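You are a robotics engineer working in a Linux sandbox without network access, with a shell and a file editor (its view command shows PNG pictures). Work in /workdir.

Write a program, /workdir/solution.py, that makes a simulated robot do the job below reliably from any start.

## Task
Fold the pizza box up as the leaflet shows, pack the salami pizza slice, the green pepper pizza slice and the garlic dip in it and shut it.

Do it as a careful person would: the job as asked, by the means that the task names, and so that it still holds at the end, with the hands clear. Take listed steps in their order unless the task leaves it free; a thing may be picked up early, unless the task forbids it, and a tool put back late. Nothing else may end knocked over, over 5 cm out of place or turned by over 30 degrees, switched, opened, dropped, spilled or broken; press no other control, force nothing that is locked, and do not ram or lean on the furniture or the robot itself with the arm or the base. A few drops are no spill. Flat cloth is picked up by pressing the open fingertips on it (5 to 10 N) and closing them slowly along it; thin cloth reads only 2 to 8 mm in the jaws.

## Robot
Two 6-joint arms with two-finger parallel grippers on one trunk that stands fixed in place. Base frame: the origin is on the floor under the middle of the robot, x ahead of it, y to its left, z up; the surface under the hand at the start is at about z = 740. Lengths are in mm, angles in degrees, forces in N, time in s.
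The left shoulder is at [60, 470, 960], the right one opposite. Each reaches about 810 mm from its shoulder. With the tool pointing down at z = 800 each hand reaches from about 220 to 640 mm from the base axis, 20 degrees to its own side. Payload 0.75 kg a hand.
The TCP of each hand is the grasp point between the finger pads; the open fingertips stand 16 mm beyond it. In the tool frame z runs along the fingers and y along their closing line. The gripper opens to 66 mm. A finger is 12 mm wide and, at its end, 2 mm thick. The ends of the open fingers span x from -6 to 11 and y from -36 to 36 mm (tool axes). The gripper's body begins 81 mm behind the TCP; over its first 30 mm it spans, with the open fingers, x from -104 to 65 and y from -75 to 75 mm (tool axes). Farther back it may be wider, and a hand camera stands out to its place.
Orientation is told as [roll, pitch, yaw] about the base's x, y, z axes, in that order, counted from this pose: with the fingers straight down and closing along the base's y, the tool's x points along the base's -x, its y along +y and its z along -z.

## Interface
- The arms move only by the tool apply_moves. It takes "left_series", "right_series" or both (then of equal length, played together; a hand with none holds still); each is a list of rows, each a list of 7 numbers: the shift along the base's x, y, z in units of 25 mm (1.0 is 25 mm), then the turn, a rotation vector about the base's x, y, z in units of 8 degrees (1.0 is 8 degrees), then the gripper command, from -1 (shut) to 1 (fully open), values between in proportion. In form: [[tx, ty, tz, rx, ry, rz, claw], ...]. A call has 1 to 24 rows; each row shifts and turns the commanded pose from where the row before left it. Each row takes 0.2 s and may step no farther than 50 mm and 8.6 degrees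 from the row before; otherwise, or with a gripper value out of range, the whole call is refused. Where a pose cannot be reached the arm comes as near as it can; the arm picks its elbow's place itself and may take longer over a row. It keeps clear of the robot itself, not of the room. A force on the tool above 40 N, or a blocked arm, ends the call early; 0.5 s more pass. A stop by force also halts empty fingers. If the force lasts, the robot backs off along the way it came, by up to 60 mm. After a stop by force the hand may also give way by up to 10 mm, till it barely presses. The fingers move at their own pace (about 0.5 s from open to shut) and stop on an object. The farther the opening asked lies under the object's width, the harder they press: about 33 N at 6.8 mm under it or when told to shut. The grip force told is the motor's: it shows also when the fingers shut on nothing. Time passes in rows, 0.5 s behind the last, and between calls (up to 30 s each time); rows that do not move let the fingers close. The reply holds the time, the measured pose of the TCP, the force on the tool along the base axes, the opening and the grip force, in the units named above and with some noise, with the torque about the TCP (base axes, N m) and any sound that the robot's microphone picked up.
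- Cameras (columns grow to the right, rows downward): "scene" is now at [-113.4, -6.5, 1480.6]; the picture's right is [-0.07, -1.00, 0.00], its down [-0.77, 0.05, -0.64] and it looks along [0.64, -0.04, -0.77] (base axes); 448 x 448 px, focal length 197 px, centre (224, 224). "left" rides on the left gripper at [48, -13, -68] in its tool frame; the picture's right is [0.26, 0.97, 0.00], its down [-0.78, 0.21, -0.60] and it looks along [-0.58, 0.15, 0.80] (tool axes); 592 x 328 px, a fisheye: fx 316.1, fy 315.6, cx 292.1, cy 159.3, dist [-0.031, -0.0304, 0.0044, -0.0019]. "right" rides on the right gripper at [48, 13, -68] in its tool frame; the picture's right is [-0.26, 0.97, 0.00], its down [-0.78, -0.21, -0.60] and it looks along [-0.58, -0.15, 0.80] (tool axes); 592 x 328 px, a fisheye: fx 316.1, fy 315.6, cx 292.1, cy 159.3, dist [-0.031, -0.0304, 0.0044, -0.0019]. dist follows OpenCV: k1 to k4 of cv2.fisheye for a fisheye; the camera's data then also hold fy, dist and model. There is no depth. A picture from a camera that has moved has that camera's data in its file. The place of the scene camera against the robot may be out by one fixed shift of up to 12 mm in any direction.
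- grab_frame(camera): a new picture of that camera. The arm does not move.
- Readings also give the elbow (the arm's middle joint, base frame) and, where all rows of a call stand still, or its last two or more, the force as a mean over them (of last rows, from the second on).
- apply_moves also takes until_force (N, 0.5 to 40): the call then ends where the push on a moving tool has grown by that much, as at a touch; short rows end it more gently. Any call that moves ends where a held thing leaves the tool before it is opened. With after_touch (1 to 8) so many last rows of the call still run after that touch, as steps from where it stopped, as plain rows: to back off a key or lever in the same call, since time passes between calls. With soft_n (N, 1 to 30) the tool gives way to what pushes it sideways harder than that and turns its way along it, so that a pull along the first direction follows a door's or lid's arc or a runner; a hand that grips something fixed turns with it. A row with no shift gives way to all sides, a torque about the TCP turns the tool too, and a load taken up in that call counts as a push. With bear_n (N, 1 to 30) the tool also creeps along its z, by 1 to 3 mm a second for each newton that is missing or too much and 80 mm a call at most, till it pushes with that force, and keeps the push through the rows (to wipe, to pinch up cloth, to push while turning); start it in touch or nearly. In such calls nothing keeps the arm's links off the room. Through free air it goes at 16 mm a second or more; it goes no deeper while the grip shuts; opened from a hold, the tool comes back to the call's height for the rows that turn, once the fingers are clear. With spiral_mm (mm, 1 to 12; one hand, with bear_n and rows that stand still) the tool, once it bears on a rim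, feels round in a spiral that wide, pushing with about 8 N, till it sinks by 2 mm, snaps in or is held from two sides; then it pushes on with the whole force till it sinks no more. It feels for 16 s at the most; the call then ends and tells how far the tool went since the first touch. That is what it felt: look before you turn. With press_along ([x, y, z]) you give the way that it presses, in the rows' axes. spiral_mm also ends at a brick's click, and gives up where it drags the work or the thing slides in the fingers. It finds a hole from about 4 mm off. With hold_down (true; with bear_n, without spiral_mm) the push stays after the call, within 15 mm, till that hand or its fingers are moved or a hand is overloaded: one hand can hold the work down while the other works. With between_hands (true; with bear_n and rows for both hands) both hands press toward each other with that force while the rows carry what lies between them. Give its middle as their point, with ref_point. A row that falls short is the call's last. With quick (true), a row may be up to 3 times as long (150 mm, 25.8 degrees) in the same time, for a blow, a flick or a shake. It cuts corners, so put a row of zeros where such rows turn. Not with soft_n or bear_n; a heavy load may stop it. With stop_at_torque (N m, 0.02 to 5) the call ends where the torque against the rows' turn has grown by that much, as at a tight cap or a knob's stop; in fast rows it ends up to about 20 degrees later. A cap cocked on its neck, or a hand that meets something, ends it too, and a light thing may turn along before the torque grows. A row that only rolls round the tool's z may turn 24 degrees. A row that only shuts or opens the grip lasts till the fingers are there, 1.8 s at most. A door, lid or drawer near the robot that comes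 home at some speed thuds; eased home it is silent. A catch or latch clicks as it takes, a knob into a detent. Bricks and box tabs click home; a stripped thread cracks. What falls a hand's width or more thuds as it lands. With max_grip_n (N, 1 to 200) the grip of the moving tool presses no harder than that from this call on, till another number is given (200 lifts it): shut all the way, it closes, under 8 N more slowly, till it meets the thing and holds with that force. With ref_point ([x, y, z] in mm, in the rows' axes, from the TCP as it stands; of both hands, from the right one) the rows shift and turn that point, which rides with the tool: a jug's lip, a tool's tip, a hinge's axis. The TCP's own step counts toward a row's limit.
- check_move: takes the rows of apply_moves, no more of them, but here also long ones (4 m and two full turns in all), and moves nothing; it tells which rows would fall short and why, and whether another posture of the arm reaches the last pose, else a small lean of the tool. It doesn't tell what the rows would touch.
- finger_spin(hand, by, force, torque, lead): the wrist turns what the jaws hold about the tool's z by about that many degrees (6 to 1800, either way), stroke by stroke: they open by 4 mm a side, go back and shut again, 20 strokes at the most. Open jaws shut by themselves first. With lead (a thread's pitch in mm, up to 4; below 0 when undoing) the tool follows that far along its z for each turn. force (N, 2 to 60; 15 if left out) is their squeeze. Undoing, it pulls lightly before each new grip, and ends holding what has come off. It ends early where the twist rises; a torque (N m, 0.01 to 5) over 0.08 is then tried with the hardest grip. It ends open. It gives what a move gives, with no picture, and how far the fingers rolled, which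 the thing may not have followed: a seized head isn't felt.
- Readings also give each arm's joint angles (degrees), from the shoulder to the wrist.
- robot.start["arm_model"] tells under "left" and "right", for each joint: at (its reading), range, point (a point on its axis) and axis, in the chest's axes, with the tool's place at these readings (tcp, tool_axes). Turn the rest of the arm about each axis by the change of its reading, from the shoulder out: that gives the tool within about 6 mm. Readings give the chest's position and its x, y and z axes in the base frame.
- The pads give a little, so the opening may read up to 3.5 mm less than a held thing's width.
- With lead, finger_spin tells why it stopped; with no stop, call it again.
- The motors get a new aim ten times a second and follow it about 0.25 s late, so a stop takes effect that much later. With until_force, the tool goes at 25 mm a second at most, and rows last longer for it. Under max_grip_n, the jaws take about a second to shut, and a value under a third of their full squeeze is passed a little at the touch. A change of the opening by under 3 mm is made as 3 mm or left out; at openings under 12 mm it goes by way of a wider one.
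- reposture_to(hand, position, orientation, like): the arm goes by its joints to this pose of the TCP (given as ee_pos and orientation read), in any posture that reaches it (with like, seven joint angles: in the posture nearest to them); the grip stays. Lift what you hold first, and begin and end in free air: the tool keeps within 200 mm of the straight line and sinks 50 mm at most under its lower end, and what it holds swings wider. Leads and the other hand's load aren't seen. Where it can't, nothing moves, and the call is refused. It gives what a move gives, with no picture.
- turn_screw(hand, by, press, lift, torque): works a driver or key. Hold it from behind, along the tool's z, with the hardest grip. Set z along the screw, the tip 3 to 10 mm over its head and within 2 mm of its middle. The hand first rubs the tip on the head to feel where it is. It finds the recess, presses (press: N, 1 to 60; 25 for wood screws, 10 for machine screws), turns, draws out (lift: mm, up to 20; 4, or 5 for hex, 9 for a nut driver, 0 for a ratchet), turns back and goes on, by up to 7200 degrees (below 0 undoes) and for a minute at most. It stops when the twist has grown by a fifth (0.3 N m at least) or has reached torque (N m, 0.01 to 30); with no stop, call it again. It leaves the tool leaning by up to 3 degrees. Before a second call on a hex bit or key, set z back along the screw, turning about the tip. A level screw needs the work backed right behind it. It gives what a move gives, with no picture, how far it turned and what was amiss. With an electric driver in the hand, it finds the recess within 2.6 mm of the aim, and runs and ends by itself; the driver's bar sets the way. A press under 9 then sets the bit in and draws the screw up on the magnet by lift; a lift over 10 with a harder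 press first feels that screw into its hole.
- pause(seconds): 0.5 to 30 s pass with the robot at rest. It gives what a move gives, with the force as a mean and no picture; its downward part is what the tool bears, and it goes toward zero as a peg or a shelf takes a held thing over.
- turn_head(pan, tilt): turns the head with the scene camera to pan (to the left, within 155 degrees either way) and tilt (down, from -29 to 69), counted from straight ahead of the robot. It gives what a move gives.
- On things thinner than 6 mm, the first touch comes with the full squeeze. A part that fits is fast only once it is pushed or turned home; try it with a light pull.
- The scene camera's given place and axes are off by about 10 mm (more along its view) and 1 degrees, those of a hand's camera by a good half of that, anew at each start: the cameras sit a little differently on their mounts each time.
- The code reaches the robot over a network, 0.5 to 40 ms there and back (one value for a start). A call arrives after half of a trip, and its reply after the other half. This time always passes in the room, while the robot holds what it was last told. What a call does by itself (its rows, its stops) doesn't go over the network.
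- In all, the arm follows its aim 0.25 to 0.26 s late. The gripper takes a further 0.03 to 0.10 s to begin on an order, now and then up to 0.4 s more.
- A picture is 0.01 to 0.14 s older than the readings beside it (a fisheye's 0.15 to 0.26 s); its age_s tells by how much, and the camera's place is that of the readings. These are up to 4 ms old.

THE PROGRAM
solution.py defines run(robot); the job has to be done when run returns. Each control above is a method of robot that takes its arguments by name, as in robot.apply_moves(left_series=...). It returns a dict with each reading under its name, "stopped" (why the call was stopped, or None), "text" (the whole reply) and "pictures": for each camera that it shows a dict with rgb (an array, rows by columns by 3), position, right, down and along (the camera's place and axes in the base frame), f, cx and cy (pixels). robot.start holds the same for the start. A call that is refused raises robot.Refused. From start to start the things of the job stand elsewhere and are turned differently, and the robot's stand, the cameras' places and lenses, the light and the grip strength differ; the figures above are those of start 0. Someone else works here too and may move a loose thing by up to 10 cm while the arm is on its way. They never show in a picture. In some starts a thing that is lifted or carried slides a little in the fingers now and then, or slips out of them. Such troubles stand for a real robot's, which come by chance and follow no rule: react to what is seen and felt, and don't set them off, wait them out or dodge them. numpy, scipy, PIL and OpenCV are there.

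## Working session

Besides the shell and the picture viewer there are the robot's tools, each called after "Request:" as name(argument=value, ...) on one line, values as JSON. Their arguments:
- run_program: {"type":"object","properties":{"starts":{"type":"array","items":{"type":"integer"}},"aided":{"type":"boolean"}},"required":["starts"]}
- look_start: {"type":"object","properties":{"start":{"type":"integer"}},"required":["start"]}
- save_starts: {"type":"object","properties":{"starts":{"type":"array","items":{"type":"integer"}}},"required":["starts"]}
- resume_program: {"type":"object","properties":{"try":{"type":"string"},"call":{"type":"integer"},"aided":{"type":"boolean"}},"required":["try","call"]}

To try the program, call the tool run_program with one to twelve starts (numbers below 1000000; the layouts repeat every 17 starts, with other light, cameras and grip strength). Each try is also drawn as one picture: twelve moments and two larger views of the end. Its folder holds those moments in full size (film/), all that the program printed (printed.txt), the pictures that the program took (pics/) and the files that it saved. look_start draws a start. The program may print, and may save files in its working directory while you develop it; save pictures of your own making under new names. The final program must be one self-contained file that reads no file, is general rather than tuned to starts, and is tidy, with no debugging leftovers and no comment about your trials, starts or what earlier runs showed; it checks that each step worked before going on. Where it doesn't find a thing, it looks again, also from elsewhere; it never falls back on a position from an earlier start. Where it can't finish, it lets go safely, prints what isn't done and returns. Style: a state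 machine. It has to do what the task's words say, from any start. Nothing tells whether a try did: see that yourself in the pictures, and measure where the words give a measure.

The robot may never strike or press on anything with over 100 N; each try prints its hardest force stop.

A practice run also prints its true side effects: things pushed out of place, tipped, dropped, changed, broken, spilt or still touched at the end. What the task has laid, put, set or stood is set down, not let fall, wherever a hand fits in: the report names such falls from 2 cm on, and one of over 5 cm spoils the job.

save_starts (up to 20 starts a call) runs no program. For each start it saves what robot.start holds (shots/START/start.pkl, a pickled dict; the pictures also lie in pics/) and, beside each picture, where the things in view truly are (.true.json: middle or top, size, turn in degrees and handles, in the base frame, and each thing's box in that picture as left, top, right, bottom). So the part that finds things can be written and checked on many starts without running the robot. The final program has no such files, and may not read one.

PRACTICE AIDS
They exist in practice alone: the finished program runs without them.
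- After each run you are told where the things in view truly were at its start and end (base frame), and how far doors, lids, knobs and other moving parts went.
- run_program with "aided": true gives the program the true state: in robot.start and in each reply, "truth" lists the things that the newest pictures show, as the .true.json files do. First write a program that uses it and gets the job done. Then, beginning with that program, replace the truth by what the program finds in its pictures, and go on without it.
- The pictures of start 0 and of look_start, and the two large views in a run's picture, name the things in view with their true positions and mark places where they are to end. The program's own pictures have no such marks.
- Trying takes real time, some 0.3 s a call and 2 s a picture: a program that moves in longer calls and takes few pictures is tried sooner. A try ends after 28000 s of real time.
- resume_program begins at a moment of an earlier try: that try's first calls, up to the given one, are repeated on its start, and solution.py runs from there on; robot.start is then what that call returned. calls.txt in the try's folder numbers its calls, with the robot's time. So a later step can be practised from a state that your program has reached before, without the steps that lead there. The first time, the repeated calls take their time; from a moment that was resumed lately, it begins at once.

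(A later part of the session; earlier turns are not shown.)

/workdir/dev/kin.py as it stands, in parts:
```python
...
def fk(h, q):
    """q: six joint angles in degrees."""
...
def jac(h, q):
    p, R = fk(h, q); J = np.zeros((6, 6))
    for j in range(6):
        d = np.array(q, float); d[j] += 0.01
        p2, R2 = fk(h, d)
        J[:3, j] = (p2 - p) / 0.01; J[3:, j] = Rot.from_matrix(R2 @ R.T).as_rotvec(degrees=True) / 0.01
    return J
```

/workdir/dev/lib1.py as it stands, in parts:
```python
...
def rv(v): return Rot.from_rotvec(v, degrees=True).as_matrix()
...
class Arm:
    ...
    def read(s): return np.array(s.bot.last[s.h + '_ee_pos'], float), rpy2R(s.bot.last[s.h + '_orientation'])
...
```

```bash
cd /workdir/dev; cat e4.py an9.py an10.py; python3 an10.py 2>&1 | tail -60
```

```text
def main(robot):
    B = Bot(robot)
    b = truth(robot.start)['pizza box']; C = np.array(b['centre'][:2] + [740.]); yaw = b['yaw']; Rb = _rz(math.radians(yaw))
    W = lambda u, v, z: C + Rb @ [u, v, z]
    O = lambda yw, tilt=(0, 0, 0): Rb @ rv(tilt) @ rpy2R([0, 0, yw])
    TIP = (0, 0, 16); rng = np.random.default_rng(1)
    B.L.go([300, 450, 1000], R0)
    for A, v0, yaws, N in ((B.R, -40, (-30, 180), 22), (B.L, 190, (-150, 30), 10)):
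        A.go(W(0, v0, 180), O(0, (0, 25, 0))); A.go(n=2); A.look()
        for w in (50, 35, 20, 8, 66):
            A.go(w=w); A.go(n=3); A.look()
        ys = np.linspace(*yaws, N)
        if A.h == 'left': ys = ys[::-1]
        for yw in ys:
            while True:
                R = O(yw, np.r_[rng.uniform(-30, 30, 2), 0]); look = R @ CAM[A.h][1][2]
                if look[2] > -0.6: continue
                p = W(rng.uniform(-30, 30), v0 + rng.uniform(-40, 40), 0) + look / look[2] * rng.uniform(150, 260) - R @ CAM[A.h][0]
                q = ik(A.h, p, R)
                if q is not None and q[2] > 35 and abs(q[5]) < 165 and p[0] > 290 and p[2] > 810 and 20 < q[4] < 120 and (p - R[:, 2]*150)[0] > 290: break
            A.go(p, R); A.go(n=2); robot.note('cal'); A.look()
        A.go(W(0, v0, 60), O(0, (0, 0, 0)), about=TIP)
        A.go(W(70, v0 - 40 if A.h == 'right' else v0 + 40, 30), O(90 * -SIDE[A.h]), about=TIP, w=10); A.go(n=2); robot.note('cal'); A.look()
        for z in range(18, -12, -3):
            A.go(W(70, v0 - 40 if A.h == 'right' else v0 + 40, z), about=TIP, free=False); show(B, A, 'down %d' % z)
            if z in (0, -9): robot.note('touch'); A.look()
        A.go(A.aim[0] + [0, 0, 100], w=66)
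        A.go([330, 420 * SIDE[A.h], 1000], R0)
for f in 'base0 kin flatfit lib1'.split(): exec(open(f+'.py').read())
import pickle
np.set_printoptions(precision=1,suppress=True,linewidth=200)
out={}
for st in (3,14,9):
    L=pickle.load(open(f'../runs/006_start{st}/log.pkl','rb'))
    for h in ('right','left'):
        cam=None; tag=None; rows=[]; qprev=None
        for n,kw,r in L:
            if n=='note': tag=kw[0]
            if n=='apply_moves': last=r
            if n=='grab_frame' and h in r['pictures']:
                pic=r['pictures'][h]
                if cam is None: cam=calib_fingers(h,pic,last[h+'_opening'])
                if tag:
                    p=np.array(last[h+'_ee_pos']); R=rpy2R(last[h+'_orientation']); b=truth(r).get('pizza box',None) or b
                    q=with_pose(pic,p+R@cam[0],cam[1]@R.T); x,nn,rr=fit_flat(q,b['centre'],b['yaw']); q=moved(q,x)
                    Rt=np.array([q['right'],q['down'],q['along']]).T@cam[1]; pt=q['position']-Rt@cam[0]
                    qq=ik(h,p,R); rows.append((tag,qq,pt,Rt,nn,rr,q,b))
                    qt=ik(h,pt,Rt,qq)
                    if st==3: print(tag,qq.round(),'dp',pt-p,'drot',Rot.from_matrix(Rt@R.T).as_rotvec(degrees=True),'tool',Rot.from_matrix(R.T@Rt).as_rotvec(degrees=True),'dq',qt-qq if qt is not None else 0,nn,round(rr,1))
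            if n=='grab_frame': tag=None
        out[st,h]=(cam,rows)
pickle.dump(out,open('cal.pkl','wb'))
for f in 'base0 kin flatfit lib1'.split(): exec(open(f+'.py').read())
import pickle
np.set_printoptions(precision=2,suppress=True,linewidth=200)
for run in ['004_start3','006_start3','006_start14','006_start9']:
  L=pickle.load(open(f'../runs/{run}/log.pkl','rb'))
  for h in ('right','left'):
    s=L[0][2]; p=np.array(s[h+'_ee_pos'])+[0,0,10]; R=R0.copy(); D=[]
    for name,kw,r in L[1:]:
        if name!='apply_moves' or h+'_series' not in kw: continue
        for row in kw[h+'_series']:
            p=p+25*np.array(row[:3]); R=rv(8*np.array(row[3:6]))@R
        q=q6(r[h+'_joint angles']); qc=ik(h,p,R,q)
        if qc is None or len(D)>160: break
        D.append((q,qc-q,np.array(r[h+'_wrist_force']),np.array(r[h+'_moment'])))
    if len(D)<20: continue
    for mode in ('wrist','tcp'):
        T=[];E=[]
        for q,e,F,M in D:
            J=jac(h,q); pp,Rr=fk(h,q)
            Jv=J[:3]*180/np.pi/1000
            if mode=='wrist': Jv=Jv+np.cross(J[3:].T,-Rr[:,2]*0.1998).T
            T.append(Jv.T@F+J[3:].T@M); E.append(e)
        T=np.array(T);E=np.array(E); dT=np.diff(T,axis=0); dE=np.diff(E,axis=0)
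        small=np.abs(np.diff([d[0] for d in D],axis=0)).max(1)<3
        k=[-(dT[small,j]@dE[small,j])/(dE[small,j]@dE[small,j])*180/np.pi for j in range(6)]
        print(run,h,mode,small.sum(),np.array(k).round(),np.array([np.corrcoef(dT[small,j],dE[small,j])[0,1] for j in range(6)]))
004_start3 right wrist 134 [44. 76. 37. -4.  4.  7.] [-0.23 -0.48 -0.38  0.2  -0.16 -0.4 ]
004_start3 right tcp 134 [ 44.  16.  87.   1. -20.   7.] [-0.23 -0.11 -0.49 -0.01  0.13 -0.4 ]
006_start3 right wrist 43 [38. 92. 66.  9.  4.  8.] [-0.46 -0.9  -0.79 -0.72 -0.26 -0.54]
006_start3 right tcp 43 [ 29.  -1. 189.  24. -76.   8.] [-0.38  0.01 -0.85 -0.45  0.28 -0.54]
006_start3 left wrist 32 [ 44. 110.  74.  12.   3.   8.] [-0.56 -0.94 -0.85 -0.85 -0.09 -0.58]
006_start3 left tcp 32 [ 44.   7. 187.  30. -30.   8.] [-0.4  -0.14 -0.78 -0.59  0.04 -0.58]
006_start14 right wrist 43 [ 40. 105.  73.  11.   4.   6.] [-0.52 -0.92 -0.78 -0.74 -0.18 -0.54]
006_start14 right tcp 43 [ 34.  29. 172.   9.  37.   6.] [-0.37 -0.39 -0.75 -0.21 -0.14 -0.54]
006_start14 left wrist 32 [28. 89. 52.  9.  5.  7.] [-0.27 -0.89 -0.79 -0.66 -0.35 -0.63]
006_start14 left tcp 32 [  42.    1.  157.    2. -102.    7.] [-0.24 -0.06 -0.85 -0.04  0.37 -0.63]
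006_start9 right wrist 44 [26. 90. 83.  9.  7.  6.] [-0.41 -0.9  -0.85 -0.55 -0.34 -0.48]
006_start9 right tcp 44 [ 28.  20. 207.  13.  14.   6.] [-0.34 -0.35 -0.93 -0.26 -0.06 -0.48]
006_start9 left wrist 32 [20. 91. 51. 11.  7. 10.] [-0.31 -0.88 -0.75 -0.8  -0.43 -0.76]
006_start9 left tcp 32 [ 20.  12. 169.   1. -66.  10.] [-0.2  -0.17 -0.84 -0.02  0.23 -0.76]
```

```bash
cd /workdir/dev; cat > an12.py <<'E'
for f in 'base0 kin flatfit lib1'.split(): exec(open(f+'.py').read())
import pickle
np.set_printoptions(precision=1,suppress=True,linewidth=200)
D=pickle.load(open('cal.pkl','rb'))
for (st,h),(cam,rows) in D.items():
    rows=[r for r in rows if r[0]=='cal' and r[4]>60]
    Q=np.array([r[1] for r in rows]); 
    def pred(z,q,mode):
        dq=z[:6].copy()
        if mode>=2:
            J=jac(h,q); p,R=fk(h,q); g=J[2]-np.cross(J[3:].T,R[:,2]*100)[:,2]*np.pi/180
            dq=dq+z[12:18]*g/5
        p,R=fk(h,q+dq)
        if mode>=1: p=p+R@z[6:9]; R=R@rv(z[9:12])
        return p,R
    for mode in (-1,0,1,2):
        def res(z,raw=False):
            o=[]
            for r in rows:
                p,R=pred(z*(mode>=0),r[1],mode)
                o.append(np.r_[(p+R[:,2]*16-r[2]-r[3][:,2]*16),Rot.from_matrix(R@r[3].T).as_rotvec(degrees=True)])
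            o=np.array(o)
            if raw: return o
            return np.r_[(o/[1.5,1.5,1.5,.4,.4,.4]).ravel(),z/np.r_[[3]*6,[6]*3,[2]*3,[2]*6]]
        z=least_squares(res,np.zeros(18),loss='soft_l1').x; o=res(z,True)
        print(st,h,len(rows),mode,'mad',1.48*np.median(abs(o),0),'z',z[:6*(mode+1)])
E
python3 an12.py
```

```text
3 right 21 -1 mad [2.6 5.3 1.9 2.7 0.5 2. ] z []
3 right 21 0 mad [1.  2.5 1.4 0.2 0.5 0.2] z [-0.2 -0.6  0.9  1.6 -1.6  0.1]
3 right 21 1 mad [1.5 1.1 1.4 0.1 0.4 0.2] z [-0.1 -0.5  0.7  1.6 -1.7  0.1  2.4  1.2  0.9 -0.1  0.2  0.1]
3 right 21 2 mad [1.4 0.9 0.6 0.2 0.4 0.2] z [-0.1 -1.5  1.2  1.6 -1.6  0.1  2.2  1.   1.5 -0.1  0.2  0.1 -0.  -0.6  0.6  0.5 -0.3  0. ]
3 left 10 -1 mad [3.8 2.3 1.9 1.8 0.5 2.4] z []
3 left 10 0 mad [1.4 1.5 0.9 0.4 0.2 0.3] z [ 0.1  0.  -0.  -0.3  0.7  2. ]
3 left 10 1 mad [1.1 0.5 1.1 0.2 0.2 0.2] z [ 0.1 -0.  -0.3 -0.4  0.9  1.5  1.  -0.5  1.9  0.2  0.2 -0.6]
3 left 10 2 mad [1.1 0.7 0.4 0.2 0.3 0.1] z [ 0.1  0.7 -0.  -0.3  0.9  1.5  1.1 -0.6  1.8  0.2  0.2 -0.6 -0.   0.4  0.4 -0.7  0.3  0. ]
14 right 21 -1 mad [1.3 5.7 5.1 4.9 4.4 4.5] z []
14 right 21 0 mad [2.1 3.2 0.8 0.4 0.6 0.2] z [ 1.9 -0.3  0.6 -3.2 -1.5  6.8]
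14 right 21 1 mad [2.  2.2 1.5 0.2 0.6 0.2] z [ 1.9 -0.2  0.4 -3.3 -1.6  5.4  2.1  1.6  0.2 -0.3  0.3  1.4]
14 right 21 2 mad [2.1 2.4 1.3 0.3 0.6 0.3] z [ 1.9 -0.1  0.6 -3.2 -1.5  5.4  2.1  1.7  0.5 -0.3  0.3  1.4 -0.   0.1  0.3 -1.1 -0.3  0. ]
14 left 9 -1 mad [2.7 8.4 2.9 1.4 3.5 5. ] z []
14 left 9 0 mad [2.2 2.1 1.4 0.3 0.3 0.3] z [-0.7  1.1 -1.6  0.2  3.8 -3.3]
14 left 9 1 mad [0.9 0.9 1.9 0.4 0.2 0.2] z [-0.6  1.5 -1.7  0.4  3.5 -2.4  2.  -0.  -2.9  0.   0.3  0.9]
14 left 9 2 mad [0.8 1.1 1.1 0.5 0.3 0.3] z [-0.6  2.5 -1.8  0.3  3.4 -2.4  1.8 -0.3 -3.6 -0.   0.2  0.9  0.   0.6 -0.1  0.6  0.9  0. ]
9 right 13 -1 mad [10.9 13.1 10.8  8.5  4.5 13.3] z []
9 right 13 0 mad [3.6 2.3 2.6 1.1 1.2 0.6] z [ 3.4  1.2 -1.6 -7.4  0.9 -1.3]
9 right 13 1 mad [2.  2.2 2.8 0.8 1.3 0.4] z [ 3.5  1.6 -1.3 -7.4 -0.  -0.9  2.9  1.4 -4.6 -0.6  0.2 -0.4]
9 right 13 2 mad [2.4 1.9 3.  0.6 1.3 0.3] z [ 3.5  0.8 -1.5 -7.4 -0.  -0.9  3.2  1.  -4.4 -0.6  0.3 -0.4  0.  -0.6 -0.4  1.5 -2.1  0. ]
9 left 8 -1 mad [ 2.6 10.3  4.2  1.6  2.6  7.6] z []
9 left 8 0 mad [2.1 2.4 1.  0.4 0.2 0.4] z [ 0.8 -0.7  1.1 -0.1 -2.8  5.9]
9 left 8 1 mad [1.  1.  1.4 0.5 0.2 0.3] z [ 0.8 -1.   1.  -0.  -2.7  4.6  1.3  1.   3.3 -0.   0.2 -1.4]
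9 left 8 2 mad [1.  1.  0.9 0.3 0.2 0.3] z [ 0.7 -1.7  0.8 -0.1 -2.4  4.6  1.3  1.1  4.5 -0.   0.3 -1.4  0.  -0.4 -0.1  0.3 -1.6  0. ]
```

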